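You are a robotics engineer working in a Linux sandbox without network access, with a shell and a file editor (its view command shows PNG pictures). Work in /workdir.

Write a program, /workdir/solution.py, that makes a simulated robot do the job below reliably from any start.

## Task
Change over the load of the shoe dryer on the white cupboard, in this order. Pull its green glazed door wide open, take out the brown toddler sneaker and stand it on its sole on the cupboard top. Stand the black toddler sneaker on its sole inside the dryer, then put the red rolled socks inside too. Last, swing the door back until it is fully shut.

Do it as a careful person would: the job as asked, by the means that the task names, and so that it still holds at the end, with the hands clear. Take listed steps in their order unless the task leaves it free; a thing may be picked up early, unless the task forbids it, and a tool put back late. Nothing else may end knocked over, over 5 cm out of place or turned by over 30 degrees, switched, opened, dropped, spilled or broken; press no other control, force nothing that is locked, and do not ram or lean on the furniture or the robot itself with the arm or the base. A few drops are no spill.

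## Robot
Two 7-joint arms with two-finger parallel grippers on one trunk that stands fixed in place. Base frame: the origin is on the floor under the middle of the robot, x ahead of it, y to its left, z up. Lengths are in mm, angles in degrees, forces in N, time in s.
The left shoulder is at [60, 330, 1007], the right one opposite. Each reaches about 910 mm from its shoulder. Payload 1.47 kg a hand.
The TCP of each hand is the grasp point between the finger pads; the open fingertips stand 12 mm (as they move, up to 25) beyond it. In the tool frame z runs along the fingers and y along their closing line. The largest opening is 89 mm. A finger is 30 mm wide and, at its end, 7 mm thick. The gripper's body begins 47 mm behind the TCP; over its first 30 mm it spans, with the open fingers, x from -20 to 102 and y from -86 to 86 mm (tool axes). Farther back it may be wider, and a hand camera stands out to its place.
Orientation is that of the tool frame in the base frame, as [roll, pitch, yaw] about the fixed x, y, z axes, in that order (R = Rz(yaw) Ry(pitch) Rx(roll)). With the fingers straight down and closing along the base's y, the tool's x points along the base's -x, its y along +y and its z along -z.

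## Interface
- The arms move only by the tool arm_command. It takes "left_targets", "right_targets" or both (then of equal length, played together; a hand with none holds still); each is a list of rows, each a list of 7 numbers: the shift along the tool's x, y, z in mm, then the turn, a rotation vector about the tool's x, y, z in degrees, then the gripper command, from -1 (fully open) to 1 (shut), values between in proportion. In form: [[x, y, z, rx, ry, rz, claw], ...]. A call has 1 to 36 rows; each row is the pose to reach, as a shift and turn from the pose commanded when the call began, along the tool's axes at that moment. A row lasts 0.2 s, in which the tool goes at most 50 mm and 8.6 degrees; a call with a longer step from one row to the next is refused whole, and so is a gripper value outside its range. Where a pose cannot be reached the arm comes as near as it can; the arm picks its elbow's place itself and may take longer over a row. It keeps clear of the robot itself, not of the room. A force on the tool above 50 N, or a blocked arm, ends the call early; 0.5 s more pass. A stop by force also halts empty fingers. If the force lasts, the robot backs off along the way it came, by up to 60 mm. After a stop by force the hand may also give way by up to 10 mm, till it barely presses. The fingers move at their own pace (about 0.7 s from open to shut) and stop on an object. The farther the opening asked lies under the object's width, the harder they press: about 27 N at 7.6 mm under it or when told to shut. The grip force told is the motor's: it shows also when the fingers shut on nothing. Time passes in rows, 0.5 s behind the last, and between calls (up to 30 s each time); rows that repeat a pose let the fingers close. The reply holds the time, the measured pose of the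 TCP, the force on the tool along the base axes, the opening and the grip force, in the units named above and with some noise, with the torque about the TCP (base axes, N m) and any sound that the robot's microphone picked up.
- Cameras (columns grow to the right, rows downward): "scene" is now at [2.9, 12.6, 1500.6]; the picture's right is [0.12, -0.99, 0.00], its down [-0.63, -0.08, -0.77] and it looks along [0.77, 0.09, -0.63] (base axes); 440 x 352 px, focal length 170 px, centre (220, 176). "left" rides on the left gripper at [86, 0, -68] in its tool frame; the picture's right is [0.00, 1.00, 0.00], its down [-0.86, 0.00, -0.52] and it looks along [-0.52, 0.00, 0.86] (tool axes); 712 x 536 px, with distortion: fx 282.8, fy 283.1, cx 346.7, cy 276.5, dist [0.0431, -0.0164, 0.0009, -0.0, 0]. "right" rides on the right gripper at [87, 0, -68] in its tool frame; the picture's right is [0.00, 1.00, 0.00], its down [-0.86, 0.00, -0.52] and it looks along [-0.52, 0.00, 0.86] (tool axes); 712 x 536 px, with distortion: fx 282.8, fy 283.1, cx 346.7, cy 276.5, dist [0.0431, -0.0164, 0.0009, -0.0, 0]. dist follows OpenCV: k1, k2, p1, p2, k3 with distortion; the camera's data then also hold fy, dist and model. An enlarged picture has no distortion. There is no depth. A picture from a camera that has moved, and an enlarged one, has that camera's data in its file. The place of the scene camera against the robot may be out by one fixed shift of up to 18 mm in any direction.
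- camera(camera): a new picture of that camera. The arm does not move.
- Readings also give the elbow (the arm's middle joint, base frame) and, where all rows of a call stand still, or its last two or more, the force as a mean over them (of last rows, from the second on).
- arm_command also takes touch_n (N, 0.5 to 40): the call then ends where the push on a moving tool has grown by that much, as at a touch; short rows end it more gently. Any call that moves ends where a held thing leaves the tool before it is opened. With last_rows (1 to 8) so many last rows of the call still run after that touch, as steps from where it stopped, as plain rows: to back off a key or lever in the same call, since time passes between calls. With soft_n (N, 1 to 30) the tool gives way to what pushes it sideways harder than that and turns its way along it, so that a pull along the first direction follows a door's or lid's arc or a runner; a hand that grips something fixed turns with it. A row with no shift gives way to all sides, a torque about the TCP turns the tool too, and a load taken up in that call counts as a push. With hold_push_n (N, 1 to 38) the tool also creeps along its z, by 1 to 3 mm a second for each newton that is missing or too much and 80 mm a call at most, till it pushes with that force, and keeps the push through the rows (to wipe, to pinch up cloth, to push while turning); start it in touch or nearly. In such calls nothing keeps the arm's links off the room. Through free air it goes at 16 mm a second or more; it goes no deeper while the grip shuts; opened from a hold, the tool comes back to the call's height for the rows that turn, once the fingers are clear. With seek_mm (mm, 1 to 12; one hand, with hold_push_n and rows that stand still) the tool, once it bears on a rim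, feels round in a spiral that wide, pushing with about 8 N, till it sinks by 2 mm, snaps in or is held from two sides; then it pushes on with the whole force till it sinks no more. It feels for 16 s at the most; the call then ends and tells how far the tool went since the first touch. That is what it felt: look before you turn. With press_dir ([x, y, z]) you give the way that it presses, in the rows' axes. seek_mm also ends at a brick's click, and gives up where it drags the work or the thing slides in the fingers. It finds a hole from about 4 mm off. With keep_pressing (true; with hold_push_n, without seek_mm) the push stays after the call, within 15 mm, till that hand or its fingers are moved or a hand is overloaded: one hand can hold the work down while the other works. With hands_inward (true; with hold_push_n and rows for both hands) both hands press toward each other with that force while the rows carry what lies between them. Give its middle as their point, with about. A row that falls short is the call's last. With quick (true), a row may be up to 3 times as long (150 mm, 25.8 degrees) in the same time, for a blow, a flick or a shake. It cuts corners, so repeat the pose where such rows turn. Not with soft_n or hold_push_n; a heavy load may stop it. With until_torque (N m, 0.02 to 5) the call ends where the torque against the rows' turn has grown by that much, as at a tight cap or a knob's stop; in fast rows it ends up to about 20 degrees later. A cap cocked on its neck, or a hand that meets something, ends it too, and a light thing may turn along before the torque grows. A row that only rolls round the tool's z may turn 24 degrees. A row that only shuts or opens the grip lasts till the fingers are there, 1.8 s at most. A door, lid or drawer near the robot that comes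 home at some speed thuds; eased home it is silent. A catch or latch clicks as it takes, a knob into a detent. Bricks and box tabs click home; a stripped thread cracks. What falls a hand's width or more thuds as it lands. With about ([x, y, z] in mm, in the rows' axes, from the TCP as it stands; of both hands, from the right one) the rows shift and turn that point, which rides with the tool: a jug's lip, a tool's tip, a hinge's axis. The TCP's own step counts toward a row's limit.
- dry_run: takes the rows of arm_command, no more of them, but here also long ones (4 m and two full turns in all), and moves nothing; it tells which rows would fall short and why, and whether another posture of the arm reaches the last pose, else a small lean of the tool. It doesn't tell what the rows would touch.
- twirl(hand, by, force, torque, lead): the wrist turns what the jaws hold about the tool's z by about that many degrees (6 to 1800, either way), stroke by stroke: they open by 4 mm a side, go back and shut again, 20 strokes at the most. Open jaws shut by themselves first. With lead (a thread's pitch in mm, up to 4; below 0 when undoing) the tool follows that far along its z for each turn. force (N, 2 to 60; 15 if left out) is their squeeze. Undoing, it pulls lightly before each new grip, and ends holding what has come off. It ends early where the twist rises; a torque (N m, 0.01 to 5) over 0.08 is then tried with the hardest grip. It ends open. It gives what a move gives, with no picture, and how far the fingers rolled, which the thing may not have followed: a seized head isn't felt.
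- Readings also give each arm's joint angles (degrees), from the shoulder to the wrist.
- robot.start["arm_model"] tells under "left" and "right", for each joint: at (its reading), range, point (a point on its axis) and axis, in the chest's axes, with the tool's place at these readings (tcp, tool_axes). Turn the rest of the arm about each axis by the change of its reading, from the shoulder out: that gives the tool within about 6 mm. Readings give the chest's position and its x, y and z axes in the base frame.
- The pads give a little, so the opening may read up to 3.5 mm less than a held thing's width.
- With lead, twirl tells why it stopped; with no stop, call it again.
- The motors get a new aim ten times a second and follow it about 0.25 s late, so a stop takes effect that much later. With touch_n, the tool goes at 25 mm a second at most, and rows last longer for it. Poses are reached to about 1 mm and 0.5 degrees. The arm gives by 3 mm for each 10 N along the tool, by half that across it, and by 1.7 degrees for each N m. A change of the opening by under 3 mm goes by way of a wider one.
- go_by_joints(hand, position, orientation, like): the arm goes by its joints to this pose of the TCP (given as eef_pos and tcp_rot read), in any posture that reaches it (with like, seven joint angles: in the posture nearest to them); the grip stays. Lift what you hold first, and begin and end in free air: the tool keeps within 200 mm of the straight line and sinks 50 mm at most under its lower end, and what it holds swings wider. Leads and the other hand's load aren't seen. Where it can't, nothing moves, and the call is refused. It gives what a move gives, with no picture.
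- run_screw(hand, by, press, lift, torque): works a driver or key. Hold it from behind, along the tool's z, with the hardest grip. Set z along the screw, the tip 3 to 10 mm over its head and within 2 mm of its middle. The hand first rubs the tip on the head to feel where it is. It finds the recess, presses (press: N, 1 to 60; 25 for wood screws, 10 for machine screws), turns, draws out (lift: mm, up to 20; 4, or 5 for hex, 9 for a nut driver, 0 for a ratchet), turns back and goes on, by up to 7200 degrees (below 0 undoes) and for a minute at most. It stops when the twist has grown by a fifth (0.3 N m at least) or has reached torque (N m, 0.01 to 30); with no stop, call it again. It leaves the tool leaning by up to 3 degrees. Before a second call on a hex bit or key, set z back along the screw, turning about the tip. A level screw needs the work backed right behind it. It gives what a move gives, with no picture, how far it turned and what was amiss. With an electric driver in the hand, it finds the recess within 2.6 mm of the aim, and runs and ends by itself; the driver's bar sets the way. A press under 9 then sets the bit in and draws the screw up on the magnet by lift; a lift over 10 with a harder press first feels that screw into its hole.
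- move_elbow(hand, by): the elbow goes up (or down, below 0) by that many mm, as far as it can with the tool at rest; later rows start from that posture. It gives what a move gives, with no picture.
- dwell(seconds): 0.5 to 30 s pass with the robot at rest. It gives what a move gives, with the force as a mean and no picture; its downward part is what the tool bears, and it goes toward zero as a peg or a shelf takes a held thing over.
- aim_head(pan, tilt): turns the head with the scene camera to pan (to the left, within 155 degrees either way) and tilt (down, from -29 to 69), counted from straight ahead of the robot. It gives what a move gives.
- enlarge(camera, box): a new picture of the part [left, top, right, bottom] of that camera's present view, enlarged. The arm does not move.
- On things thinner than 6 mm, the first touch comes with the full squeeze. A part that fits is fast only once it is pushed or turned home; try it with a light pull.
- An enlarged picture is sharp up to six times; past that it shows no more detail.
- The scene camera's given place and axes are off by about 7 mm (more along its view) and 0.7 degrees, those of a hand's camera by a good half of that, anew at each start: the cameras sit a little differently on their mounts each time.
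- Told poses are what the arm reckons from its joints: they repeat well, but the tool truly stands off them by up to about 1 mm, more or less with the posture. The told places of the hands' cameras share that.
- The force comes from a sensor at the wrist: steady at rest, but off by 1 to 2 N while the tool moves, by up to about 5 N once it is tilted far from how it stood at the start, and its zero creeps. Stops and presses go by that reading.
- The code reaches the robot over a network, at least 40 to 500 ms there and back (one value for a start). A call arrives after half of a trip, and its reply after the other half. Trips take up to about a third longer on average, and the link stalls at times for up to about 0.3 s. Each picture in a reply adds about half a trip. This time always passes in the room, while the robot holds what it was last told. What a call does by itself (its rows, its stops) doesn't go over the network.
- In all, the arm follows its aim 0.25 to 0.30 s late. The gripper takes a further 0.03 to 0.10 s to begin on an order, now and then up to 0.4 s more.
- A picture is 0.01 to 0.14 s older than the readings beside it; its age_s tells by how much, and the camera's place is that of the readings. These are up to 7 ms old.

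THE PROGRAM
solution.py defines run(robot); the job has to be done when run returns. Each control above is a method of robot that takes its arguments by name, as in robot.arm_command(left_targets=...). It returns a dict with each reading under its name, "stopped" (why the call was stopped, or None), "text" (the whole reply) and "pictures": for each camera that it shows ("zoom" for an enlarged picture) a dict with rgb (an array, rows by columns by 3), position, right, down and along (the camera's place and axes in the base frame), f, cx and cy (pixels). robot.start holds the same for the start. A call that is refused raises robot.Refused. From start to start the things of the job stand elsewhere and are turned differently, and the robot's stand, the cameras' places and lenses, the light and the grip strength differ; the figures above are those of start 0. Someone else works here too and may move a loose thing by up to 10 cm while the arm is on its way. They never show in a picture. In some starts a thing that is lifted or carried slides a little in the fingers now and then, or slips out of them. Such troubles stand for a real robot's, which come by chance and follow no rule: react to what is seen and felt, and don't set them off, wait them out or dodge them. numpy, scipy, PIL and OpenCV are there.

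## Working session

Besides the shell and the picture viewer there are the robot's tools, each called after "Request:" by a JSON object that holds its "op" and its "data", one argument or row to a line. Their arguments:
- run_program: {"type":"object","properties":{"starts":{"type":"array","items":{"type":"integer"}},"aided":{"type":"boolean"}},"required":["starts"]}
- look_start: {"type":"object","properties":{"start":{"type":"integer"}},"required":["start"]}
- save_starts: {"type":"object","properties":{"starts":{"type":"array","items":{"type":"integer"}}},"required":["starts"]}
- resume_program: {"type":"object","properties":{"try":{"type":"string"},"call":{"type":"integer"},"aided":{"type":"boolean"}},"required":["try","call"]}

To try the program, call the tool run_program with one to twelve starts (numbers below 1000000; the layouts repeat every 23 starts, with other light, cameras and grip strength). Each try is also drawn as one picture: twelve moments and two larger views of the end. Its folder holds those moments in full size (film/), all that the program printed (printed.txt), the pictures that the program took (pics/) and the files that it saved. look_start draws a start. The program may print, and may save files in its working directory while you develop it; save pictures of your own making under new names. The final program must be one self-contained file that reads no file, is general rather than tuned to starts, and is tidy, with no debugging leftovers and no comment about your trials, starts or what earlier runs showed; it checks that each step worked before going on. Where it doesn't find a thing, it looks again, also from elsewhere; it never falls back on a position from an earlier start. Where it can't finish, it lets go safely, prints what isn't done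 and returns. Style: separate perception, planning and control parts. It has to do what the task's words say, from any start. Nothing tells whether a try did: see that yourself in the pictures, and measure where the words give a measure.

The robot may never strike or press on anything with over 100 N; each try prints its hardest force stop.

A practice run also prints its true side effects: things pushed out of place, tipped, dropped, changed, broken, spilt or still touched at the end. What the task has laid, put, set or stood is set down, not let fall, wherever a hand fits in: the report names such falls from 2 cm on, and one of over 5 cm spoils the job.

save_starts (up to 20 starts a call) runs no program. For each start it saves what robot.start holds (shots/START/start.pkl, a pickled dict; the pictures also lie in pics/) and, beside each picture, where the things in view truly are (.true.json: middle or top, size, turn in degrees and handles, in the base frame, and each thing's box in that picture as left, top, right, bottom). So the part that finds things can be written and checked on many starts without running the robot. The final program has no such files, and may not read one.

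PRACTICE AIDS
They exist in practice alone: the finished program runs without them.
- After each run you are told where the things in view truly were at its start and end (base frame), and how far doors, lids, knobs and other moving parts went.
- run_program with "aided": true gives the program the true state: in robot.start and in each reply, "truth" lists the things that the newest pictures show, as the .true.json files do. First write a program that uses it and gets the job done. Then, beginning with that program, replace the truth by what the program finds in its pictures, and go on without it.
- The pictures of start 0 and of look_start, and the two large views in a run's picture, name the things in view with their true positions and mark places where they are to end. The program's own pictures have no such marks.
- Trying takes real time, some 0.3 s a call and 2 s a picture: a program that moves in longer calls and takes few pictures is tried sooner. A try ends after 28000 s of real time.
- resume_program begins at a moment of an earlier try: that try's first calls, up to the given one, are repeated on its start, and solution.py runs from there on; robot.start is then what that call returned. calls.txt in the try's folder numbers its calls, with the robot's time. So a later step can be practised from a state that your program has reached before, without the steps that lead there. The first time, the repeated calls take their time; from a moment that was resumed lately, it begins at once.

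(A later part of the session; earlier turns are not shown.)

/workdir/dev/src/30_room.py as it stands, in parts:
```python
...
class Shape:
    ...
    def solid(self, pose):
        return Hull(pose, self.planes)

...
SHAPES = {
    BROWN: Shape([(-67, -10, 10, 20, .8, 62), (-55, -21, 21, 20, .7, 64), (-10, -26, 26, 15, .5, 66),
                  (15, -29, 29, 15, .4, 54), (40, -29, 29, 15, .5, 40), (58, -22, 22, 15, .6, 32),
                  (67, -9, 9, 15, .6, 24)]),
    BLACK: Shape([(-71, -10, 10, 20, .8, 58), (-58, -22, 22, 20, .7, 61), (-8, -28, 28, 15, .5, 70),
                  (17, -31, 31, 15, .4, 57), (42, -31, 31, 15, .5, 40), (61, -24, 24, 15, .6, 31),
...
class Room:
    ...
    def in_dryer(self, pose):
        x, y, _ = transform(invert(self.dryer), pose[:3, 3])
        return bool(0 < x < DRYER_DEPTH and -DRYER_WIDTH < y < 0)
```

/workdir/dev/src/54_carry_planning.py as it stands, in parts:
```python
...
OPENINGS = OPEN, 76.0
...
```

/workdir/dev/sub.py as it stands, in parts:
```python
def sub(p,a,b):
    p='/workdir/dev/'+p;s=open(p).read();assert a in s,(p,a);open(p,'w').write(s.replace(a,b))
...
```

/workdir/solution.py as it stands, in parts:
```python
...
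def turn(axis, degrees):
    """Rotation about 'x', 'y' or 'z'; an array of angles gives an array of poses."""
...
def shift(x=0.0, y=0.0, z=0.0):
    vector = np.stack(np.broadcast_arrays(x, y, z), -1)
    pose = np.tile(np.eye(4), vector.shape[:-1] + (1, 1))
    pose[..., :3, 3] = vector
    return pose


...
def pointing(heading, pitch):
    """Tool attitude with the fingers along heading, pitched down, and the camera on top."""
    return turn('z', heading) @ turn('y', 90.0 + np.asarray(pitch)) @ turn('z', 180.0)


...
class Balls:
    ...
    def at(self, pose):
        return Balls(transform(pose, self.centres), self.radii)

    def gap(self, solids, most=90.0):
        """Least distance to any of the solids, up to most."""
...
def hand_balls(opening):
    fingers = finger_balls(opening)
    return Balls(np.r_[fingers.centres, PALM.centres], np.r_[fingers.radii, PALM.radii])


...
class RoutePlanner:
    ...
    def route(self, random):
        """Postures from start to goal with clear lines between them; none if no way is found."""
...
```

```bash
cd /workdir && cat dev/src/70_task.py
```

```text
# ======================================================================================
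# The job
# ======================================================================================

UNSEEN_ROOM = Box(np.eye(4), (450, -2000, 0), (2000, 2000, 1165))
HEAD_AIMS = (10, 40), (45, 40), (-25, 40)
MOST_TRANSFERS = 12


class Job:
    """The steps of the job: each one looks, plans, moves, and checks what came of it."""

    def __init__(self, robot):
        self.body, self.survey, self.room = Body(robot), Survey(), None
        self.confirmed = set()      # things seen since a hand last touched them
        self.upset = set()          # sneakers that may have fallen over
        self.dropped = set()        # things that have left the fingers without being set down
        self.latched = False

    def steps(self):
        return [('find the dryer', self.survey_room),
                ('open the door', self.open_door),
                ('stand the brown sneaker on the cupboard', lambda: self.bring(BROWN)),
                ('stand the black sneaker in the dryer', lambda: self.bring(BLACK)),
                ('put the socks into the dryer', lambda: self.bring(SOCKS)),
                ('check the load', self.check_load),
                ('shut the door', self.shut_door)]

    # Getting about and looking

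    def travel(self, hand, posture):
        if self.room is None:
            return self.body.travel(hand, posture, [UNSEEN_ROOM])
        return self.body.travel(hand, posture, self.room.solids(), [self.room.shelf_space()])

    def park(self, hands=HANDS):
        for hand in hands:
            if np.abs(self.body.joints(hand) - PARKED).max() > 12 and not self.travel(hand, PARKED):
                raise Failure(f'the {hand} arm found no free way')

    def go_to(self, motion, opening=OPEN):
        """Take the hand to where the motion begins, with the other one parked; tells whether it got there."""
        self.park([hand for hand in HANDS if hand != motion.hand])
        if self.body.opening(motion.hand) > opening + 2:
            self.body.grip(motion.hand, opening)
        if not self.travel(motion.hand, motion.posture):
            return False
        if self.body.opening(motion.hand) < opening - 2:
            self.body.grip(motion.hand, opening)
        return True

    def look(self, hand):
        return self.survey.calibrate(self.body.picture(hand))

    def views(self, plan):
        """Pictures from the planned view, and then from either side of it."""
        for turned in (0, -25, 25):
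            motion = plan(self.room, turned)
            if motion and self.go_to(motion):
                yield self.look(motion.hand)

    def overview(self):
        """An enlarged picture of the dryer and the cupboard beside it, with the arms parked."""
        self.park()
        whole = self.survey.place(self.body.picture('scene'))
        corners = transform(self.room.dryer, list(product((-120, 300), (30, -760), (TOP, DRYER_TOP))))
        pixels = np.clip(whole.pixels(corners), 0, whole.size)
        box = np.r_[pixels.min(0), pixels.max(0)].astype(int).tolist()
        return self.survey.place(self.body.picture('scene', box))

    def fit(self, picture, body, guess, doubt):
        """Correct the pose of the dryer or the cupboard; tells whether the picture showed it."""
        blinds = self.room.casing() if body == 'dryer' else self.room.blinds()
        shown = self.survey.add(picture, body, guess, doubt, blinds)
        for fitted in {name for _, name, _ in self.survey.found} - {'tool'}:
            setattr(self.room, fitted, self.survey.bodies[fitted])
        return shown

    def notice(self, picture, sought=()):
        """Follow the known things in a picture, and look in it for the sought ones."""
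        for name in SHAPES:
            before = self.room.things.get(name)
            if before is None and name not in sought:
                continue
            self.room, shown = observe(picture, self.room, name)
            now = self.room.things.get(name)
            if now is None:
                self.confirmed.discard(name)
                strayed = before is not None
            else:
                strayed = not stands(now) if before is None else max(separation(before, now)) > 15
            if shown:
                self.confirmed.add(name)
            if strayed:
                self.upset.add(name)

    def find(self, inside):
        """Look until each thing has been seen where it now is; if asked, inside the dryer first."""
        names = list(SHAPES) if self.room.door_angle > 60 else [BLACK, SOCKS]
        plans = [plan_top_view, plan_rack_view] if BROWN in names else [plan_top_view]
        views = [self.views(plan) for plan in (plans[::-1] if inside else plans)]
        for view in views * 4:
            for name in (BROWN, BLACK):
                if name in self.upset & self.confirmed:
                    self.examine(name)
            missing = [name for name in names if name not in self.confirmed]
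            picture = missing and next(view, None)
            if picture:
                self.notice(picture, missing)
        for name in names:
            if name not in self.room.things:
                raise Failure(f'the {name} could not be found')

    def examine(self, name):
        """Look at a sneaker from several sides to tell whether it stands or lies."""
        pictures = list(self.views(partial(plan_close_view, target=middle_of(self.room.things[name]))))
        pose = find_stance(pictures, self.room, name) if pictures else self.room.things[name]
        if pose is None:
            self.room = self.room.without(name)
            self.confirmed.discard(name)
        else:
            self.room = self.room.with_thing(name, pose)
            self.upset.discard(name)

    # The furniture

    def survey_room(self):
        for hand in HANDS:
            self.body.move(hand, [moved(self.body.pose(hand), (-50, 0, 120))])
            self.park([hand])
        dryer = find_dryer(self.body.picture('scene'))
        for aim in HEAD_AIMS:
            if dryer is None:
                self.body.aim_head(*aim)
                dryer = find_dryer(self.body.picture('scene'))
        if dryer is None:
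            raise Failure('no green door is in sight')
        self.room = Room(dryer, dryer @ shift(-110, -740))
        self.fit(self.overview(), 'dryer', dryer, 40)
        front = next((picture for picture in self.views(plan_front_view)
                      if self.fit(picture, 'dryer', self.room.dryer, 45)), None)
        if front is None:
            raise Failure('the door could not be measured')
        pictures = [front]
        for picture in self.views(plan_top_view):
            pictures.append(picture)
            cupboard = find_cupboard([self.survey.place(each) for each in pictures], self.room)
            if cupboard is not None and self.fit(picture, 'cupboard', cupboard, 8):
                self.notice(self.survey.place(picture), (BLACK, SOCKS))
                return self.find(inside=False)
        raise Failure('the edges of the cupboard could not be found')

    # The door

    def check_door(self, hand):
        """Hold the door's expected angle against a picture, and if they differ, against another."""
        angle = find_door_angle(self.look(hand), self.room)
        if angle is None or abs(angle - self.room.door_angle) > 4:
            if angle is not None:
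                self.room.door_angle = angle
            self.park()
            afar = find_door_angle(self.overview(), self.room)
            if afar is not None:
                self.room.door_angle = afar

    def swing(self, hand, end):
        """Take the door to an angle, and keep count of how far it came."""
        room, body = self.room, self.body
        start, first = room.door_angle, body.pose(hand)
        hold = invert(room.door()) @ first
        stopped = body.move(hand, door_arc(room, hold, start, end)[1:], speed=100)
        room.door_angle = start - wrap(yaw_of(body.pose(hand) @ invert(first)))
        return not stopped

    def latch(self, hand):
        """Ease the held door home, with more push only as long as the latch has not clicked."""
        body, room = self.body, self.room
        hold = invert(room.door()) @ body.pose(hand)
        for push in (10, 18, 28):
            body.move(hand, [room.door(-2.5) @ hold], speed=10, touch_n=push)
            self.latched = body.heard('click')
            if self.latched:
                break
        room.door_angle = 0.0

    def move_by_handle(self, end):
        motion = plan_handle(self.room, self.room.door_angle, end)
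        if motion is None:
            raise Failure('the handle is out of reach')
        body, hand = self.body, motion.hand
        if not self.go_to(motion):
            return
        picture = self.look(hand)
        if end > self.room.door_angle and self.room.door_angle < 1:
            self.fit(picture, 'dryer', self.room.dryer, 12)
        body.grip(hand, HANDLE_OPENING)
        grip = self.room.door() @ motion.hold
        blocked = (body.move(hand, [backed_off(grip, 30)], speed=100)
                   or body.move(hand, [grip], touch_n=10))
        if not blocked and 7 < body.squeeze(hand) < 20:
            body.relax(hand)
            if self.swing(hand, max(end, 4.0)) and end == 0:
                self.latch(hand)
        body.grip(hand, HANDLE_OPENING)
        body.move(hand, [backed_off(body.pose(hand), 70)])
        self.check_door(hand)

    def move_by_edge(self, end):
        motion = plan_edge(self.room, self.room.door_angle, end)
        if motion is None:
            raise Failure("the door's edge is out of reach")
        body, hand = self.body, motion.hand
        if not self.go_to(motion, EDGE_OPENING):
            return
        grip = self.room.door() @ motion.hold
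        blocked = (body.move(hand, [backed_off(grip, 35)], speed=100)
                   or body.move(hand, [grip], touch_n=6))
        if not blocked:
            body.grip(hand, motion.legs['swing'].opening)
            self.swing(hand, end)
            body.grip(hand, EDGE_OPENING)
        body.move(hand, [backed_off(body.pose(hand), 70)])
        self.check_door(hand)

    def open_door(self):
        for _ in range(6):
            if self.room.door_angle > WIDE_OPEN - 5:
                return
            if self.room.door_angle < AJAR - 8:
                self.move_by_handle(AJAR)
            else:
                self.move_by_edge(WIDE_OPEN)
        raise Failure('the door did not come open')

    def shut_door(self):
        for _ in range(6):
            if self.room.door_angle > AJAR + 8:
                self.move_by_edge(AJAR)
            else:
                self.move_by_handle(0)
            if self.latched and self.room.door_angle < 3:
                return
        raise Failure('the door did not latch')

    # The things

    def approach(self, transfer):
        """Bring the open fingers round the thing, looking twice on the way.

        Returns the Transfer as it then stands, or None with the hand back in free air.
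        """
        body, hand, name = self.body, transfer.motion.hand, transfer.name
        way = transfer.motion.legs['reach'].waypoints
        if not self.go_to(transfer.motion, transfer.motion.legs['reach'].opening):
            self.room.failed[name, transfer.site] += 2
            return None
        for stage, options in (1, {'speed': 100}), (2, {'touch_n': 6}):
            self.notice(self.look(hand))
            adjusted = name in self.room.things and CarryPlanner(self.room, name).adjusted(transfer)
            if not adjusted:
                self.room.failed[name, transfer.site] += 0.5
                body.move(hand, way[:stage][::-1])
                return None
            transfer, way = adjusted, adjusted.motion.legs['reach'].waypoints
            body.move(hand, [way[stage]], **options)
            if separation(body.pose(hand), way[stage])[0] > 6:
                self.room.failed[name, transfer.site] += 1
                self.confirmed.discard(name)
                body.move(hand, way[:stage][::-1], speed=100)
                return None
        return transfer

    def pick_up(self, transfer):
        """Grip and lift the thing; if it does not come along, leave it and go back to free air."""
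        body, hand, shape = self.body, transfer.motion.hand, SHAPES[transfer.name]
        reach, route = transfer.motion.legs['reach'], transfer.motion.legs['carry'].waypoints
        width = body.squeeze(hand)
        if 25 < width < 7 + (shape.width if stands(transfer.start) else shape.height):
            if not body.move(hand, [moved(route[0], (0, 0, LIFT))], speed=60) and body.opening(hand) > 25:
                return True
            self.lower(hand, route[0])
        body.grip(hand, reach.opening)
        body.move(hand, reach.waypoints[1::-1], speed=100)
        return False

    def lower(self, hand, pose, beyond=20):
        """Let the hand down to that pose or a little beyond, till what it holds touches down."""
        if self.body.holds(hand):
            self.body.move(hand, [moved(pose, (0, 0, -beyond))], speed=20, touch_n=3)

    def ease_off(self, hand, leave):
        """Open and draw back by thirds, so that a leaning sneaker slides off the finger under it."""
        body, step = self.body, (leave.waypoints[1] - leave.waypoints[0])[:3, 3] / 3
        for _ in range(3):
            body.grip(hand, min(body.opening(hand) + 12, leave.opening))
            body.move(hand, [moved(body.pose(hand), step)], speed=40)

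    def put_down(self, hand, route, leave, leaning=False):
        """Carry the held thing along the route, set it down and leave it; tells whether it got there.

        The way through the dryer's mouth is gone slowly and ends at a touch.
        """
        body, way = self.body, [*route[:-1], moved(route[-1], (0, 0, LIFT))]
        stretches = [(way[:-3], {}), (way[-3:], {'touch_n': 12})] if self.room.in_dryer(route[-1]) else [(way, {})]
        for waypoints, options in stretches:
            if (waypoints and body.move(hand, waypoints, speed=150, **options)) or not body.holds(hand):
                return False
        self.lower(hand, route[-1])
        if leaning:
            self.ease_off(hand, leave)
        elif body.holds(hand) and body.pose(hand)[2, 3] > route[-1][2, 3] + 5:
            # It hangs aslant and has touched down with one end: press it level.
            body.move(hand, [route[-1]], speed=20, touch_n=8)
        body.grip(hand, leave.opening)
        body.move(hand, leave.waypoints[1:], speed=100)
        return True

    def carry(self, transfer):
        """Take the lifted thing to its goal, or back if the way is blocked; tells whether it got there."""
        body, hand, legs = self.body, transfer.motion.hand, transfer.motion.legs
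        if self.put_down(hand, legs['carry'].waypoints[1:], legs['leave'], leans(transfer.goal)):
            return True
        if body.holds(hand):
            poses = legs['carry'].poses()
            back = poses[separation(poses, body.pose(hand))[0].argmin():1:-1]
            leave = replace(legs['reach'], waypoints=legs['reach'].waypoints[::-1])
            if self.put_down(hand, [*back, poses[0]], leave):
                return False
        self.dropped.add(transfer.name)
        self.let_go(hand, legs['reach'].opening)
        return False

    def let_go(self, hand, opening=OPEN):
        """Set down what the hand may still hold, open it and draw it back."""
        self.lower(hand, self.body.pose(hand), 110)
        self.body.grip(hand, opening)
        self.body.move(hand, [plan_retreat(self.room, hand, self.body.pose(hand), opening)], speed=80)

    def carry_out(self, transfer):
        """Run a Transfer as far as it goes well, and look at what came of it."""
        transfer = self.approach(transfer)
        if not transfer:
            return
        name, done = transfer.name, self.pick_up(transfer) and self.carry(transfer)
        if done:
            self.room = self.room.with_thing(name, transfer.end())
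            self.dropped.discard(name)
        else:
            self.room.failed[name, transfer.site] += 1
        if not done or leans(transfer.goal):
            self.upset.add(name)
        self.confirmed.discard(name)
        self.notice(self.look(transfer.motion.hand))

    def bring(self, name):
        """Move things, one at a time and planning anew, till this one is seen in its place."""
        inside = name == BROWN
        for _ in range(MOST_TRANSFERS):
            self.find(inside)
            placed = in_place(self.room, name)
            if placed and name not in self.dropped:
                return
            first_out = name == BROWN and self.room.in_dryer(self.room.things[name])
            steps = plan_steps(self.room, name, room_for_later(self.room) if first_out else ())
            if placed and not steps:
                return
            if not steps:
                raise Failure(f'no way was found to move the {name}')
            self.carry_out(steps[0])
            inside = self.room.in_dryer(self.room.things.get(steps[0].name, steps[0].start))
        raise Failure(f'the {name} would not stay in the fingers or in its place')

    def check_load(self):
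        self.confirmed.clear()
        self.find(inside=True)
        for name in SHAPES:
            self.bring(name)

    def withdraw(self):
        """Let go of whatever a hand still holds, and take both hands clear."""
        for hand in HANDS:
            try:
                if self.body.claw[hand] == 1:
                    self.let_go(hand)
                self.park([hand])
            except Failure as failure:
                print(f'The {hand} hand could not be drawn clear, as {failure}.')


def run(robot):
    job = Job(robot)
    steps = job.steps()
    for index, (_, step) in enumerate(steps):
        try:
            step()
        except Failure as failure:
            print(f'Stopped, as {failure}. Not done:', '; '.join(title for title, _ in steps[index:]))
            break
    job.withdraw()
```

```bash
cd /workdir && cat dev/src/54_carry_planning.py
```

```text
# ======================================================================================
# Planning: picking up and setting down
# ======================================================================================

HAND_MARGIN = 6.0
SURFACE_ALLOWANCE = 3.0
LIFT = 20.0
FAILURE_COST = 6.0
MOST_HOLDS = 60
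OPENINGS = OPEN, 76.0
# An opening, and how far beside the thing's middle the fingers come down with it.
STRADDLES = (OPEN, 0), (OPEN, 8), (OPEN, -8), (76.0, 0)
SLIGHT_SKEW, MOST_SKEW = 21.0, 45.0
GRIP_HEIGHTS = {BROWN: (26, 40), BLACK: (26, 47), SOCKS: (30, 43)}
SIDE_GRIP_HEIGHTS = 30, 39


@dataclass
class Grasps:
    """Poses of the tool in a thing's frame: holds, and the picks that lead to them.

    A pick is turned or shifted against its parent hold; the closing fingers bring the thing round.
    The holds of one site differ in their roll. The flat ones fit under the dryer's ceiling.
    """
    holds: np.ndarray
    hold_cost: np.ndarray
    site: np.ndarray
    flat: np.ndarray
    picks: np.ndarray
    parent: np.ndarray
    opening: np.ndarray
    skew: np.ndarray
    cost: np.ndarray


@dataclass
class Transfer:
    """A way to take a thing from one pose to another."""
    name: str
    start: np.ndarray
    goal: np.ndarray
    motion: Motion
    cost: float
    site: int

    def end(self):
        """Where the thing comes to rest."""
        return planar(*self.goal[:2, 3], TOP, yaw_of(self.goal)) if leans(self.goal) else self.goal

    def sweep(self):
        """The room that the hand and the thing need for it, without the way on high."""
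        reach, carry = self.motion.legs['reach'], self.motion.legs['carry']
        hands = hand_balls(reach.opening).at(subdivide(reach.waypoints[-2:], 30))
        ends = SHAPES[self.name].balls.at(np.array([self.goal]))
        leaving = hand_balls(OPEN).at(carry.waypoints[-1][None])
        parts = hands, ends, leaving
        return Balls(np.vstack([part.centres.reshape(-1, 3) for part in parts]),
                     np.hstack([np.tile(part.radii, len(part.centres)) for part in parts]))


def crowding(gap, wanted):
    """Cost of a gap: none from the wanted one on, and endless under the hand's margin."""
    cost = 8 * np.clip((wanted - gap) / (wanted - HAND_MARGIN), 0, 1) ** 2
    return np.where(gap < HAND_MARGIN, np.inf, cost)


def varied(poses, costs, count):
    """Indices of cheap poses that differ from each other."""
    costs, chosen = np.array(costs), []
    while len(chosen) < count and np.isfinite(costs.min()):
        chosen.append(costs.argmin())
        best = poses[chosen[-1]]
        apart = np.linalg.norm(poses[:, :3, 3] - best[:3, 3], axis=1)
        costs[apart + 1.5 * np.abs(wrap(yaw_of(poses) - yaw_of(best))) < 35] = np.inf
    return chosen


def grip_sites(name, side):
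    """Rows (point, heading, pitch, rolls, cost) of grasps from above across a resting thing."""
    shape, (lowest, highest) = SHAPES[name], SIDE_GRIP_HEIGHTS if side else GRIP_HEIGHTS[name]
    body = [shape.solid(shape.resting(90 * side))]
    places = (-17, 0, 15, 30) if side else (-34, -17, 0, 15, 30)
    for heading, pitch, x in product((0, 180), (20, 33, 45, 58, 72, 90, 110), places):
        attitude = pointing(heading, pitch)
        top, y = np.interp(x, shape.sections[:, 0], shape.sections[:, 5]), 0
        if side:
            gripped = np.interp(x + np.array((-15, 0, 15)), shape.sections[:, 0], shape.sections[:, 5])
            top, y = shape.width, side * (shape.height - gripped.max()) / 2
        heights = [height for height in np.arange(lowest, min(highest, top - 12), 4)
                   if PALM.at(shift(x, y, height) @ attitude).gap(body) > 5]
        if heights and abs(x) <= shape.length / 2 - 25:
            cost = (x / 11) ** 2 + (x / 22) ** 4 + (heights[0] - lowest) / 3 + max(0, 40 - pitch) / 8
            rolls = [roll for roll in (0, 12, -12, 24, -24) if heights[0] + abs(roll) / 2 < highest + 4]
            yield (x, y, heights[0]), heading, pitch, rolls[:3] if side else rolls, cost


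@cache
def make_grasps(name, side=0):
    """The Grasps of a thing that stands (side 0) or has rolled onto a side (1 or -1)."""
    resting, holds, picks = SHAPES[name].resting(90 * side), [], []
    for site, (point, heading, pitch, rolls, cost) in enumerate(grip_sites(name, side)):
        for roll in rolls:
            centre, attitude = shift(*point) @ shift(z=abs(roll) / 2), turn('x', roll) @ pointing(heading, pitch)
            for yaw, (opening, aside) in product((0, 10, -10, 20, -20, 30, -30), STRADDLES):
                picks.append((centre @ turn('z', yaw) @ shift(y=aside) @ attitude, len(holds), opening,
                              np.hypot(yaw, 1.3 * roll), (yaw / 9) ** 2 + abs(aside) / 4))
            holds.append((centre @ attitude, cost + (roll / 7) ** 2, site, pitch <= 45))
    holds, hold_cost, site, flat = map(np.array, zip(*holds))
    picks, parent, opening, skew, cost = map(np.array, zip(*picks))
    play = np.zeros(len(picks))
    for width in OPENINGS:
        play[opening == width] = hand_balls(width).at(picks[opening == width]).gap([SHAPES[name].solid(resting)])
    cost += hold_cost[parent] + 0.1 * np.maximum(10 - play, 0) ** 2
    keep = play > 3
    return Grasps(invert(resting) @ holds, hold_cost, site, flat,
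                  invert(resting) @ picks[keep], parent[keep], opening[keep], skew[keep], cost[keep])


class CarryPlanner:
    """Plans how a hand takes one thing from where it is to one of several goals."""

    def __init__(self, room, name):
        self.room, self.name, self.start = room, name, room.things[name]
        self.shape, self.grasps = SHAPES[name], make_grasps(name, round(roll_of(self.start) / SIDE_ROLL))
        self.surfaces, self.obstacles = room.surfaces(), room.without(name).obstacles()
        self.solids = self.surfaces + self.obstacles
        self.known_ways = {}

    def hand_gaps(self, poses, opening):
        balls = hand_balls(opening).at(poses)
        return balls.gap(self.obstacles, 25.0), balls.gap(self.surfaces, 5.0) + SURFACE_ALLOWANCE

    def stance_costs(self, poses, opening, hands=HANDS):
        """For each hand, what it costs to have the tool at these poses."""
        reach = {hand: ARMS[hand].overreach(poses) for hand in hands}
        near = np.min(list(reach.values()), 0) < -8
        cost = np.full(len(poses), np.inf)
        beside, below = self.hand_gaps(poses[near], opening)
        cost[near] = crowding(beside, 25) + crowding(below, HAND_MARGIN + 1) / 4
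        return {hand: cost + np.where(over < -8, np.maximum(over + 50, 0) / 8, np.inf)
                for hand, over in reach.items()}

    def pick_costs(self, chosen):
        """For each hand, the costs of all picks; those that are not chosen are endless."""
        grasps = self.grasps
        failures = np.array([self.room.failed[self.name, site] for site in grasps.site])
        own = grasps.cost + FAILURE_COST * failures[grasps.parent]
        costs = {hand: np.full(len(own), np.inf) for hand in HANDS}
        for opening in OPENINGS:
            these = chosen & (grasps.opening == opening)
            for hand, cost in self.stance_costs(self.start @ grasps.picks[these], opening).items():
                costs[hand][these] = cost + own[these]
        return costs

    def options(self, goals, goal_costs):
        """Rows (cost, hand, pick, goal) at whose two ends the hand fits, cheapest first."""
        grasps, found = self.grasps, []
        inward = self.room.in_dryer(goals[0])
        under_ceiling = inward or self.room.in_dryer(self.start)
        picks = self.pick_costs((grasps.skew <= (SLIGHT_SKEW if inward else MOST_SKEW))
                                & (grasps.flat[grasps.parent] | (not under_ceiling)))
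        goal_costs = goal_costs + np.abs(wrap(yaw_of(goals) - yaw_of(self.start))) / 60
        best = np.minimum(*picks.values())
        parents = dict.fromkeys(grasps.parent[np.argsort(best)[:np.isfinite(best).sum()]])
        for parent in islice(parents, MOST_HOLDS):
            family = np.flatnonzero(grasps.parent == parent)
            hands = [hand for hand in HANDS if np.isfinite(picks[hand][family]).any()]
            places = self.stance_costs(goals @ grasps.holds[parent], OPENINGS[-1], hands)
            for hand in hands:
                place = places[hand] + goal_costs
                for pick, goal in product(family[np.argsort(picks[hand][family])[:5]],
                                          varied(goals, place, 14)):
                    found.append((picks[hand][pick] + place[goal], hand, pick, goal))
        return sorted(row for row in found if np.isfinite(row[0]))

    def way_out(self, hand, hold, thing, opening):
        """The Leg by which the open hand leaves the thing for free air, or None."""
        key = hand, hold.tobytes(), opening
        if key not in self.known_ways:
            leg = self._clear_way_out(hand, hold, thing, opening)
            self.known_ways[key] = leg and fit_posture(hand, {'out': leg}, PARKED, 10) and leg
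        return self.known_ways[key]

    def _clear_way_out(self, hand, hold, thing, opening):
        backward = -hold[:3, 2] * (1, 1, 0)
        along = thing[:3, 0] * np.sign(backward @ thing[:3, 0] + 1e-6)
        homeward = (ARMS[hand].shoulder - hold[:3, 3]) * (1, 1, 0)
        homeward /= np.linalg.norm(homeward)
        body = [self.shape.solid(thing)]
        inside = self.room.in_dryer(thing)
        steps = [-hold[:3, 2] * 60, along * 45 + (0, 0, 45), along * 60 + (0, 0, 25), (0, 0, 60)][inside:]
        if leans(thing):
            steps = [steps[0] * (1, 1, 0.55)]
        for step, drift in product(steps, (0, 30)):
            first = moved(hold, step)
            last = (self.in_front(first, np.zeros((1, 3)), 10) if inside
                    else moved(first, homeward * drift + (0, 0, max(0, TOP + 125 - first[2, 3]))))
            poses = subdivide([hold, first, last], 10)
            if (ARMS[hand].overreach(poses).max() < -6
                    and np.min(self.hand_gaps(poses, opening)) > HAND_MARGIN - 1
                    and hand_balls(opening).at(poses).gap(body).min() > 2.5):
                return Leg([hold, first, last], opening, self.solids)
        return None

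    def in_front(self, pose, points, gap):
        """The pose drawn back from the dryer till its points are that far before its mouth."""
        depth = transform(invert(self.room.dryer) @ pose, points)[:, 0].max()
        return moved(pose, self.room.dryer[:3, 0] * min(0, DOOR_THICKNESS - gap - depth))

    def routes_on_top(self, start, goal):
        """Low or high, and turning the thing all along the way or only on its second half."""
        heights = (LIFT, LIFT), (90, 90), (LIFT, 90), (90, LIFT)
        for (first, last), early in product(heights, (0.5, 0.0)):
            a, b = moved(start, (0, 0, first)), moved(goal, (0, 0, last))
            halfway = moved(blend(a, b, 0.5), (0, 0, abs(last - first) / 2))
            halfway[:3, :3] = blend(a, b, early)[:3, :3]
            yield [start, a, halfway, b, goal]

    def routes_out(self, inner, outer):
        """Poses of the thing from the rack round the dryer's corner to the cupboard top."""
        def drawn_out(pose, low, high, gap):
            side = transform(invert(self.room.dryer), middle_of(pose))[1]
            pose = moved(pose, self.room.dryer[:3, 1] * (np.clip(side, low, high) - side))
            return self.in_front(pose, self.shape.points, gap)

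        raised = moved(inner, (0, 0, LIFT))
        for height, gap, early in product((RACK - TOP + LIFT, 90), (20, 60), (0.0, 0.5, 1.0)):
            above = moved(outer, (0, 0, height))
            turned = np.array(above)
            turned[:3, :3] = blend(inner, outer, early)[:3, :3]
            round_corner = [inner, raised, blend(raised, drawn_out(raised, -300, -100, gap), 0.6),
                            drawn_out(raised, -335, -335, gap), drawn_out(turned, -450, -450, gap)]
            yield [*round_corner, above, outer]
            yield [*round_corner, self.in_front(above, self.shape.points, gap), above, outer]

    def routes(self, start, goal):
        """Lists of the thing's poses from start to goal, the lowest and shortest first."""
        inside = self.room.in_dryer(start), self.room.in_dryer(goal)
        if inside == (True, False):
            return self.routes_out(start, goal)
        if inside == (False, True):
            return (route[::-1] for route in self.routes_out(goal, start))
        return self.routes_on_top(start, goal)

    def route_clear(self, hand, route, hold):
        things = subdivide(route, 15)
        if ARMS[hand].overreach(things @ hold).max() > -4:
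            return False
        gaps = self.shape.balls.at(things).gap(self.obstacles, 30.0)
        from_ends = np.linalg.norm(things[:, None, :2, 3] - things[[0, -1], :2, 3], axis=2)
        needed = np.minimum((gaps[[0, -1]] - 5 + from_ends / 5).min(1), 12)
        return ((gaps > needed).all()
                and np.min(self.hand_gaps(things[2:] @ hold, self.shape.width)) > HAND_MARGIN)

    def realise(self, hand, hold, goal, way_in, way_out):
        """The Motion for one option, or None."""
        routes = self.routes(way_in.waypoints[0] @ invert(hold), goal)
        for route in islice((r for r in routes if self.route_clear(hand, r, hold)), 2):
            legs = {'reach': replace(way_in, waypoints=way_in.waypoints[::-1]),
                    'carry': replace(way_in, waypoints=[pose @ hold for pose in route]),
                    'leave': way_out}
            motion = fit_posture(hand, legs, PARKED)
            if motion:
                return replace(motion, hold=hold)
        return None

    def plan(self, goals, goal_costs):
        """The best Transfer found, or None."""
        grasps, found, tried = self.grasps, [], Counter()
        options = self.options(goals, goal_costs) if len(goals) else []
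        for cost, hand, pick, index in options:
            if len(found) == 3 or tried.total() >= 60 or (found and cost > found[0].cost):
                break
            parent, goal = grasps.parent[pick], goals[index]
            hold, site = grasps.holds[parent], grasps.site[parent]
            keys = (hand, 'site', site), (hand, 'goal', index)
            if any(tried[key] >= 3 for key in keys):
                continue
            way_in = self.way_out(hand, self.start @ grasps.picks[pick], self.start, grasps.opening[pick])
            way_out = way_in and (self.way_out(hand, goal @ hold, goal, OPENINGS[0])
                                  or self.way_out(hand, goal @ hold, goal, OPENINGS[1]))
            if way_out:
                tried.update(keys)
                motion = self.realise(hand, hold, goal, way_in, way_out)
                if motion:
                    found.append(Transfer(self.name, self.start, goal, motion, cost + motion.cost / 2, site))
        return cheapest(found)

    def adjusted(self, transfer):
        """The Transfer fitted to where the things now are, or None if it does not fit any more."""
        if max(separation(transfer.start, self.start)) > 15:
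            return None
        change, legs = self.start @ invert(transfer.start), dict(transfer.motion.legs)
        (hover, *descent), route = legs['reach'].waypoints, legs['carry'].waypoints
        legs['reach'] = replace(legs['reach'], waypoints=[hover, *(change @ descent)])
        legs['carry'] = replace(legs['carry'], waypoints=[*(change @ route[:2]), *route[2:]])
        carried = legs['carry'].poses()
        gaps = [self.hand_gaps(leg.poses(), leg.opening)[0].min() for leg in (legs['reach'], legs['leave'])]
        gaps += [self.hand_gaps(carried, self.shape.width)[0].min(),
                 self.shape.balls.at(carried[3:] @ invert(transfer.motion.hold)).gap(self.obstacles).min()]
        if min(gaps) < 1 or ARMS[transfer.motion.hand].overreach(carried).max() > 0:
            return None
        return replace(transfer, start=self.start, motion=replace(transfer.motion, legs=legs))
```

```bash
cd /workdir && cat dev/src/60_control.py dev/src/56_strategy.py; cat dev/sub.py; cat dev/spy.py
```

```text
# ======================================================================================
# Control
# ======================================================================================

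ROW_TIME, MOST_ROWS = 0.2, 36


def timed(waypoints, speed, turn_rate):
    """One pose a row along the waypoints, easing in and out."""
    poses = np.array(waypoints)
    far, turned = separation(poses[:-1], poses[1:])
    rows = np.maximum(far / speed, turned / turn_rate) / ROW_TIME
    marks = np.r_[0, np.cumsum(rows + 1e-9)]
    count = int(np.ceil(marks[-1] + 1))
    pace = np.minimum(1, np.minimum(np.arange(count) + 1, np.arange(count, 0, -1)) / 2)
    out = []
    for mark in np.cumsum(pace) / pace.sum() * marks[-1]:
        i = min(np.searchsorted(marks, mark), len(rows)) - 1
        out.append(blend(poses[i], poses[i + 1], (mark - marks[i]) / (marks[i + 1] - marks[i])))
    return np.array(out)


class Body:
    """The robot's calls, in terms of poses and openings."""

    def __init__(self, robot):
        self.robot, self.readings = robot, robot.start
        self.claw = {hand: -1.0 for hand in HANDS}
        self.random = np.random.default_rng(0)

    def pose(self, hand):
        pose = shift(*self.readings[hand + '_eef_pos'])
        angles = self.readings[hand + '_tcp_rot']
        pose[:3, :3] = Rotation.from_euler('xyz', angles, degrees=True).as_matrix()
        return pose

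    def joints(self, hand):
        return np.array(self.readings[hand + '_joint angles'], float)

    def other_joints(self, hand):
        return self.joints(HANDS[hand == HANDS[0]])

    def opening(self, hand):
        return self.readings[hand + '_grip_width']

    def force(self, hand):
        return np.array(self.readings[hand + '_force'], float)

    def holds(self, hand):
        """Whether the shut fingers have something thicker than the door's handle between them."""
        return self.claw[hand] == 1 and self.opening(hand) > 20

    def heard(self, sound):
        return any(line.startswith('heard') and sound in line for line in self.readings['text'].split('\n'))

    def picture(self, camera, box=None):
        reply = (self._ask(self.robot.enlarge, camera=camera, box=box) if box
                 else self._ask(self.robot.camera, camera=camera))
        data, = reply['pictures'].values()
        return Picture(camera, data, self.opening(camera) if camera in HANDS else OPEN)

    def aim_head(self, pan, tilt):
        self._call(self.robot.aim_head, pan=pan, tilt=tilt)

    def _ask(self, control, **arguments):
        try:
            return control(**arguments)
        except self.robot.Refused as refusal:
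            raise Failure(f'a call was refused ({refusal})') from refusal

    def _call(self, control, **arguments):
        self.readings = self._ask(control, **arguments)
        return self.readings['stopped']

    def _rows(self, hand, poses, claws=None, **options):
        relative = invert(self.pose(hand)) @ poses
        claws = np.full(len(poses), self.claw[hand]) if claws is None else claws
        rows = np.c_[relative[:, :3, 3], rotation_vector(relative), claws]
        return self._call(self.robot.arm_command, **{hand + '_targets': rows.tolist()}, **options)

    def move(self, hand, waypoints, speed=200.0, turn_rate=38.0, **options):
        """Take the tool through the waypoints; returns why it was stopped, or None."""
        poses = timed([self.pose(hand), *waypoints], speed, turn_rate)
        for part in np.array_split(poses, int(np.ceil(len(poses) / MOST_ROWS))):
            stopped = self._rows(hand, part, **options)
            if stopped:
                return stopped
        return None

    def grip(self, hand, opening):
        """Send the fingers to an opening, and return the one that they reach."""
        self.claw[hand] = float(np.clip(1 - 2 * opening / OPEN, -1, 1))
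        self._rows(hand, self.pose(hand)[None])
        return self.opening(hand)

    def squeeze(self, hand):
        """Shut the fingers slowly on what is between them, and return its width."""
        claws = np.linspace(self.claw[hand], 1, int(self.opening(hand) / 7) + 2)[1:]
        self.claw[hand] = 1.0
        self._rows(hand, np.tile(self.pose(hand), (len(claws), 1, 1)), claws)
        return self.opening(hand)

    def relax(self, hand):
        """Give way to what pushes on the tool."""
        for _ in range(3):
            if np.linalg.norm(self.force(hand)) > 7:
                self._rows(hand, moved(self.pose(hand), self.force(hand) * 0.1)[None])

    def hop(self, hand, joints):
        """Go by the joints to a posture close by; tells whether the robot did so without a stop."""
        pose = ARMS[hand].tool(joints)
        angles = Rotation.from_matrix(pose[:3, :3]).as_euler('xyz', degrees=True)
        try:
            self.readings = self.robot.go_by_joints(hand=hand, position=pose[:3, 3].tolist(),
                                                    orientation=angles.tolist(), like=joints.tolist())
        except self.robot.Refused:
            return False
        return not self.readings['stopped']

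    def travel(self, hand, goal, solids, better_avoided=()):
        """Take an empty hand through free air to a posture; tells whether it got there."""
        shunned = []
        for attempt in range(6):
            blocks = [*solids, *better_avoided] if attempt < 2 else solids
            planner = RoutePlanner(hand, self.opening(hand), blocks, self.other_joints(hand),
                                   self.joints(hand), goal, shunned)
            route, astray = planner.route(self.random), False
            for joints in [hop for a, b in zip(route, route[1:]) for hop in planner.hops(a, b)]:
                if astray and not planner.clear(self.joints(hand), joints):
                    break
                if not self.hop(hand, joints):
                    shunned.append(joints)
                    break
                astray = np.abs(self.joints(hand) - joints).max() > 10
            if np.abs(self.joints(hand) - goal).max() < 20 and max(
                    separation(self.pose(hand), ARMS[hand].tool(goal))) < 8:
                return True
        return False


# ======================================================================================
# Planning: where things go, and in which steps
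# ======================================================================================

GOOD_COST, EXTRA_STEP_COST = 38.0, 8.0
RELEASE_LEAN = 30.0
RACK_SIDE = {BLACK: -130.0, SOCKS: -275.0}


def free_spots(room, name, poses, wanted_gap):
    """Those of the poses at which the thing stands free, and their costs."""
    gap = SHAPES[name].balls.at(poses).gap(room.without(name).obstacles(), wanted_gap)
    return poses[gap > 12], crowding(gap[gap > 12], wanted_gap)


def rack_spots(room, name):
    """Places on the rack, clear of the shut door."""
    yaws = [end + yaw for end in (0, 180) for yaw in (-30, -15, 0, 15, 30, 45)]
    depth, side, yaw = np.array(list(product((0, 15, 45, 90), range(-320, -80, 20), yaws))).T
    front = transform(turn('z', yaw), SHAPES[name].points)[..., 0].min(1)
    poses = room.dryer @ planar(36 + depth - front, side, RACK, yaw)
    poses, costs = free_spots(room, name, poses, 45.0)
    local = invert(room.dryer) @ poses
    front = transform(local, SHAPES[name].points)[..., 0].min(1)
    return poses, (costs + np.abs(front - 51) / 20 + 2 * np.abs(local[:, 1, 0])
                   + np.abs(local[:, 1, 3] - RACK_SIDE[name]) / 30)


def top_spots(room, name, keep_clear=()):
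    """Places on the cupboard beside the dryer, clear of the door's swing and of the sweeps."""
    x, y, yaw = np.array(list(product(range(38, 330, 19), range(45, 330, 19), range(0, 360, 15)))).T
    local = planar(x, y, TOP, yaw)
    outline = transform(local, SHAPES[name].points)
    edge = np.minimum(outline[..., 0].min(1) + 18, outline[..., 1].min(1) - 5)
    from_hinge = transform(invert(room.dryer) @ room.cupboard, outline)
    beside = (from_hinge[..., 1] < -DRYER_WIDTH - 12).all(1)
    poses, costs = free_spots(room, name, room.cupboard @ local[beside & (edge > 0)], 55.0)
    outline = transform(invert(room.cupboard) @ poses, SHAPES[name].points)
    costs += np.maximum(0, 40 - (outline[..., :2] + (18, 0)).min((1, 2))) ** 2 / 150
    for sweep in keep_clear:
        low = sweep.centres[:, 2] - sweep.radii < TOP + SHAPES[name].height + 20
        centres = transform(invert(poses), sweep.centres[low])
        gap = (SHAPES[name].solid(np.eye(4)).distance(centres) - sweep.radii[low]).min(1)
        costs += np.interp(gap, (-15, HAND_MARGIN, 12, 35), (22, 14, 5, 0))
    return poses, costs


def in_place(room, name):
    """Whether the thing stands where it belongs, and out of the door's way."""
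    pose = room.things[name]
    if not stands(pose):
        return False
    depth, side, _ = transform(invert(room.dryer) @ pose, SHAPES[name].points).T
    if name != BROWN:
        return room.in_dryer(pose) and depth.min() > DOOR_THICKNESS + 3
    x, y, _ = transform(invert(room.cupboard) @ pose, SHAPES[name].points).T
    return side.max() < -DRYER_WIDTH and x.min() > -CUPBOARD_DOORS - 8 and y.min() > -8


def deliver(room, name, keep_clear):
    """The Transfer that takes a thing straight to its place, or None."""
    spots = top_spots(room, name, keep_clear) if name == BROWN else rack_spots(room, name)
    return CarryPlanner(room, name).plan(*spots)


def restage(room, name):
    """A Transfer to a place on the cupboard from which the thing goes well into the dryer."""
    planner, grasps = CarryPlanner(room, name), make_grasps(name)
    (spots, costs), (rack, rack_costs) = top_spots(room, name), rack_spots(room, name)
    onward = np.full(len(spots), np.inf)
    level = np.abs(grasps.holds[:, 2, 1]) < 0.01
    for index in np.flatnonzero(grasps.flat & level & (grasps.hold_cost < 12)):
        hold = grasps.holds[index]
        picks = planner.stance_costs(spots @ hold, OPEN)
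        places = planner.stance_costs(rack @ hold, OPEN)
        for hand in HANDS:
            detour = heading_costs(hand, spots @ hold)
            onward = np.minimum(onward, grasps.hold_cost[index] + picks[hand] + detour
                                + (places[hand] + rack_costs).min(initial=np.inf))
    keep = np.isfinite(onward)
    transfer = planner.plan(spots[keep], costs[keep] / 3 + onward[keep])
    if transfer:
        transfer.cost -= onward[(spots == transfer.goal).all((1, 2))].min()
    return transfer


def stand_up(room, name):
    """A Transfer that rights a fallen sneaker on the cupboard, or else lays it where there is room.

    It is rolled till it leans on the finger under its sole, and sinks onto the sole as that leaves.
    """
    planner, shape, roll = CarryPlanner(room, name), SHAPES[name], roll_of(room.things[name])
    spots, costs = top_spots(room, name)
    edge = shift(y=-np.sign(roll) * shape.width / 2)
    leaning = edge @ turn('x', np.sign(roll) * RELEASE_LEAN) @ invert(edge)
    for height in (5, 12, 19):
        transfer = planner.plan(spots @ shift(z=height) @ leaning, costs)
        if transfer:
            return transfer
    from_above = planner.stance_costs(spots @ shift(z=30) @ pointing(0, 90), OPEN)
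    return planner.plan(spots @ shape.resting(roll), costs + np.minimum(*from_above.values()))


def heading_costs(hand, poses):
    """Cost of fingers that do not point away from the shoulder."""
    away = poses[:, :3, 3] - ARMS[hand].shoulder
    headings = [np.degrees(np.arctan2(v[:, 1], v[:, 0])) for v in (away, poses[:, :3, 2])]
    return (wrap(headings[0] - headings[1]) / 25) ** 2


def total_cost(steps):
    return sum(step.cost + EXTRA_STEP_COST for step in steps) - EXTRA_STEP_COST if steps else np.inf


def own_steps(room, name, keep_clear=()):
    """Transfers of the thing itself that take it to its place or right it; none if there is no way."""
    upright = stands(room.things[name])
    direct = deliver(room, name, keep_clear) if upright else stand_up(room, name)
    steps = [direct] if direct else []
    if total_cost(steps) < GOOD_COST or name == BROWN or not upright:
        return steps
    first = restage(room, name)
    second = first and deliver(room.with_thing(name, first.goal), name, keep_clear)
    return min(steps, [first, second] if second else [], key=total_cost)


def set_aside(room, names, sweeps):
    """Transfers that take these things out of the sweeps, and the room after them."""
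    steps = []
    for name in names:
        step = CarryPlanner(room, name).plan(*top_spots(room, name, sweeps))
        if step and max(separation(step.start, step.goal)) > 15:
            steps.append(step)
            room = room.with_thing(name, step.goal)
    return steps, room


def plan_steps(room, name, keep_clear=()):
    """Transfers that take a thing to its place, if need be after setting others aside."""
    steps = own_steps(room, name, keep_clear)
    loose = [other for other in (SOCKS, BROWN, BLACK)
             if other != name and not room.in_dryer(room.things[other]) and stands(room.things[other])]
    for others in [*permutations(loose, 1), *permutations(loose, 2)]:
        if total_cost(steps) < 2 * GOOD_COST:
            break
        unhindered = own_steps(room.without(*others), name)
        if unhindered and total_cost(unhindered) < total_cost(steps) - 30:
            first, cleared = set_aside(room, others, [step.sweep() for step in unhindered])
            rest = first and own_steps(cleared, name)
            steps = min(steps, first + rest if rest else [], key=total_cost)
    return steps


def room_for_later(room):
    """The sweeps by which the black sneaker and the socks would go into the emptied dryer."""
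    room, sweeps = room.without(BROWN), []
    for name in (BLACK, SOCKS):
        steps = own_steps(room, name)
        sweeps += [step.sweep() for step in steps]
        room = room.with_thing(name, steps[-1].goal) if steps else room.without(name)
    return sweeps
def sub(p,a,b):
    p='/workdir/dev/'+p;s=open(p).read();assert a in s,(p,a);open(p,'w').write(s.replace(a,b))
def cut(p,a,b,new):
    p='/workdir/dev/'+p;s=open(p).read();i=s.index(a);j=len(s) if b is None else s.index(b,i);open(p,'w').write(s[:i]+new+s[j:])


# ---- development only: log calls, save pictures, compare with the truth
import pickle,time
np.set_printoptions(precision=1,suppress=True,linewidth=170)
_log=open('log.txt','w',buffering=1)
def L(*a): print(*a,file=_log)
def B(*a): print(*a);L(*a)
_st={'n':0,'truth':None,'last':None}
def _err(a,b):
    e=invert(b)@a;return np.r_[e[:2,3],yaw_of(e)]
def _true(name):
    return next((t for t in _st['truth'] or [] if NAMES.get(t['name'])==name),None)
_call=Body._call
def call(self,control,**a):
    r=_call(self,control,**a);R=self.readings
    if 'pan' in a: return r
    h=a.get('hand') or ('left' if 'left_targets' in a else 'right')
    extra=[l for l in R['text'].split('\n') if not l.startswith(('left_','right_','clock','chest','head','left joints','right joints'))]
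    L(R['clock'],h[0],'J' if 'hand' in a else len(a.get(h+'_targets',[])),R[h+'_eef_pos'],'F',R[h+'_force'],'w',R[h+'_grip_width'],R[h+'_finger_force'],*[e[:110] for e in extra])
    _st['truth']=R.get('truth')
    if R[h+'_finger_force']>10:
        for t in R.get('truth') or []:
            if t['name'] in NAMES and np.linalg.norm(np.array(t['centre'])-R[h+'_eef_pos'])<75: L('      T',t['name'][-14:],t['centre'],t['yaw'],'tilt',t['tilt'],t['foot_top_z'],'in hand',transform(invert(self.pose(h)),t['centre']))
    if r and ('as much as was asked' not in r or a.get('touch_n')==12): B('  STOP',R['clock'],r[:90])
    return r
Body._call=call
def picture(self,camera,box=None):
    r=self.robot.enlarge(camera=camera,box=box) if box else self.robot.camera(camera=camera)
    p,=r['pictures'].values();_st['truth']=r.get('truth');f=sys._getframe(1);tag=[]
    while f and len(tag)<3:
        if f.f_code.co_name not in('look','<genexpr>','<lambda>','g'): tag.append(f.f_code.co_name)
        f=f.f_back
    job=_st['job']
    pickle.dump({**p,'cam':camera,'state':{k:v for k,v in self.readings.items() if k not in('pictures','text','truth')},'truth':r.get('truth'),'mounts':job.survey.mounts,
       'room':job.room and dict(dryer=job.room.dryer,cupboard=job.room.cupboard,door_angle=job.room.door_angle,things=dict(job.room.things)),'transfer':_st['last']},open(f"shot{_st['n']:02d}.pkl",'wb'))
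    L('   SHOT',_st['n'],camera,'<'.join(tag));_st['n']+=1
    return Picture(camera,p,self.opening(camera) if camera in HANDS else OPEN)
Body.picture=picture
import sys
def _wrap(name,after):
    f=getattr(Job,name)
    def g(self,*a,**k):
        _st['job']=self;r=f(self,*a,**k);after(self,r,*a,**k);return r
    setattr(Job,name,g)
def a_fit(j,r,p,body,*a):
    T=_st['truth'] or [];e=''
    if body=='dryer' and any(t['name']=='shoe dryer door' for t in T): e=_err(j.room.dryer,truth_dryer(T)[0])
    for t in T:
        if body=='cupboard' and 'cupboard top' in t['name']: e=_err(j.room.cupboard,planar(*t['top'][:2],0,t['yaw']+90)@shift(-230,-650,0))
    (L if r and (isinstance(e,str) or p.camera=='scene' or np.abs(e).max()<5) else B)('  fit',body,p.camera,r,e)
_wrap('fit',a_fit)
_observe=observe
def observe(p,room,name):
    new,shown=_observe(p,room,name);t=_true(name)
    if name in room.things and name not in new.things: B('  GONE',name,'shot',_st['n']-1)
    if shown:
        e='';Q=new.things[name]
        if t:
            e=_err(Q,truth_things([t])[name])
            if name==SOCKS: e=_err(Q@turn('z',180*(abs(e[2])>90)),truth_things([t])[name]);e[2]=(e[2]+90)%180-90
        far=separation(room.things[name],Q) if name in room.things else (0,0)
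        bad=(t and (np.abs(e/(8,8,8)).max()>1 or (t['tilt']>15 and name!=SOCKS)) and stands(Q)) or max(far)>15
        (B if bad else L)('  seen',name,'shot',_st['n']-1,'err',e,'tilt',t and t['tilt'],'changed',np.array(far),'roll %.0f'%roll_of(Q),'judge %.2f %.2f'%Sighting(p,new,name,middle_of(Q)).judge(Q))
    return new,shown
_fda=find_door_angle
def find_door_angle(p,room):
    a=_fda(p,room);t=[t['now'] for t in _st['truth'] or [] if t['name']=='shoe dryer door']
    (B if a is None or abs(a-room.door_angle)>3 else L)('  door',p.camera,'seen',a,'expected %.1f'%room.door_angle,'true',t,'shot',_st['n']-1);return a
_co=Job.carry_out
def carry_out(self,T):
    m=T.motion;z=m.hold[:3,2];_st['last']=dict(name=T.name,hold=m.hold,hand=m.hand,goal=T.goal)
    B('PLAN t%.0f'%self.body.readings['clock'],T.name[:5],m.hand[0],'c%.0f x%.0f h%.0f p%.0f'%(T.cost,*m.hold[[0,2],3],np.degrees(np.arctan2(-z[2],z[0]))),'sk%.0f r%.0f a%.0f'%(*separation(invert(T.start)@m.legs['reach'].waypoints[-1],m.hold)[::-1][:1],np.degrees(np.arcsin(m.legs['reach'].waypoints[-1][2,1])),separation(invert(T.start)@m.legs['reach'].waypoints[-1],m.hold)[0]),'in' if self.room.in_dryer(T.goal) else 'top')
    if not stands(T.start): B('   lying',roll_of(T.start),'->',roll_of(T.goal),T.goal[2,3])
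    _co(self,T)
Job.carry_out=carry_out
_init=Job.__init__
def init(self,robot): _init(self,robot);_st['job']=self
Job.__init__=init
_hop=Body.hop
def hop(self,hand,j):
    r=_hop(self,hand,j);e=self.joints(hand)-j;R=self.readings
    L(R['clock'],hand[0],'J',R[hand+'_eef_pos'],'F',R[hand+'_force'])
    if not r: B('  HOP FAILED',R['clock'],j,ARMS[hand].tool(j)[:3,3],R['stopped'])
    if np.abs(e).max()>10: (B if np.abs(e).max()>20 else L)('  astray',j,e)
    return r
Body.hop=hop
def a_ex(j,r,name):
    if name not in j.room.things: return B('  examined: not there',name,_st['n']-1)
    Q=j.room.things[name];t=_true(name);B('  examined',name[:5],'roll %.0f yaw %.0f'%(roll_of(Q),yaw_of(Q)),transform(Q,(0,0,SHAPES[name].height/2)),'true',t and (t['tilt'],t['yaw'],t['centre']),'shot',_st['n']-1)
_wrap('examine',a_ex)
```

```bash
cd /workdir/dev && cat > e8.py <<'EOF'
from sub import *
sub('src/70_task.py',"""        stretches = [(way[:-3], {}), (way[-3:], {'touch_n': 12})] if self.room.in_dryer(route[-1]) else [(way, {})]
        for waypoints, options in stretches:
""","""        mouth = len(way) - 3 * self.room.in_dryer(route[-1])
        for waypoints, options in (way[:mouth], {}), (way[mouth:], {'touch_n': 12}):
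""")
sub('src/54_carry_planning.py',"""            centre, attitude = shift(*point) @ shift(z=abs(roll) / 2), turn('x', roll) @ pointing(heading, pitch)
""","""            centre = shift(*point) @ shift(z=abs(roll) / 2)
            attitude = turn('x', roll) @ pointing(heading, pitch)
""")
sub('src/54_carry_planning.py',"""    play = np.zeros(len(picks))
    for width in OPENINGS:
        play[opening == width] = hand_balls(width).at(picks[opening == width]).gap([SHAPES[name].solid(resting)])
""","""    play, body = np.zeros(len(picks)), [SHAPES[name].solid(resting)]
    for width in OPENINGS:
        play[opening == width] = hand_balls(width).at(picks[opening == width]).gap(body)
""")
EOF
python e8.py; grep -n "def in_dryer" -A6 src/30_room.py; cd ..; sh dev/mk3.sh spy; python -m py_compile solution.py; awk 'length>110 {print FILENAME": "FNR": "length}' dev/src/*.py
```

```text
159:    def in_dryer(self, pose):
160-        x, y, _ = transform(invert(self.dryer), pose[:3, 3])
161-        return bool(0 < x < DRYER_DEPTH and -DRYER_WIDTH < y < 0)
```

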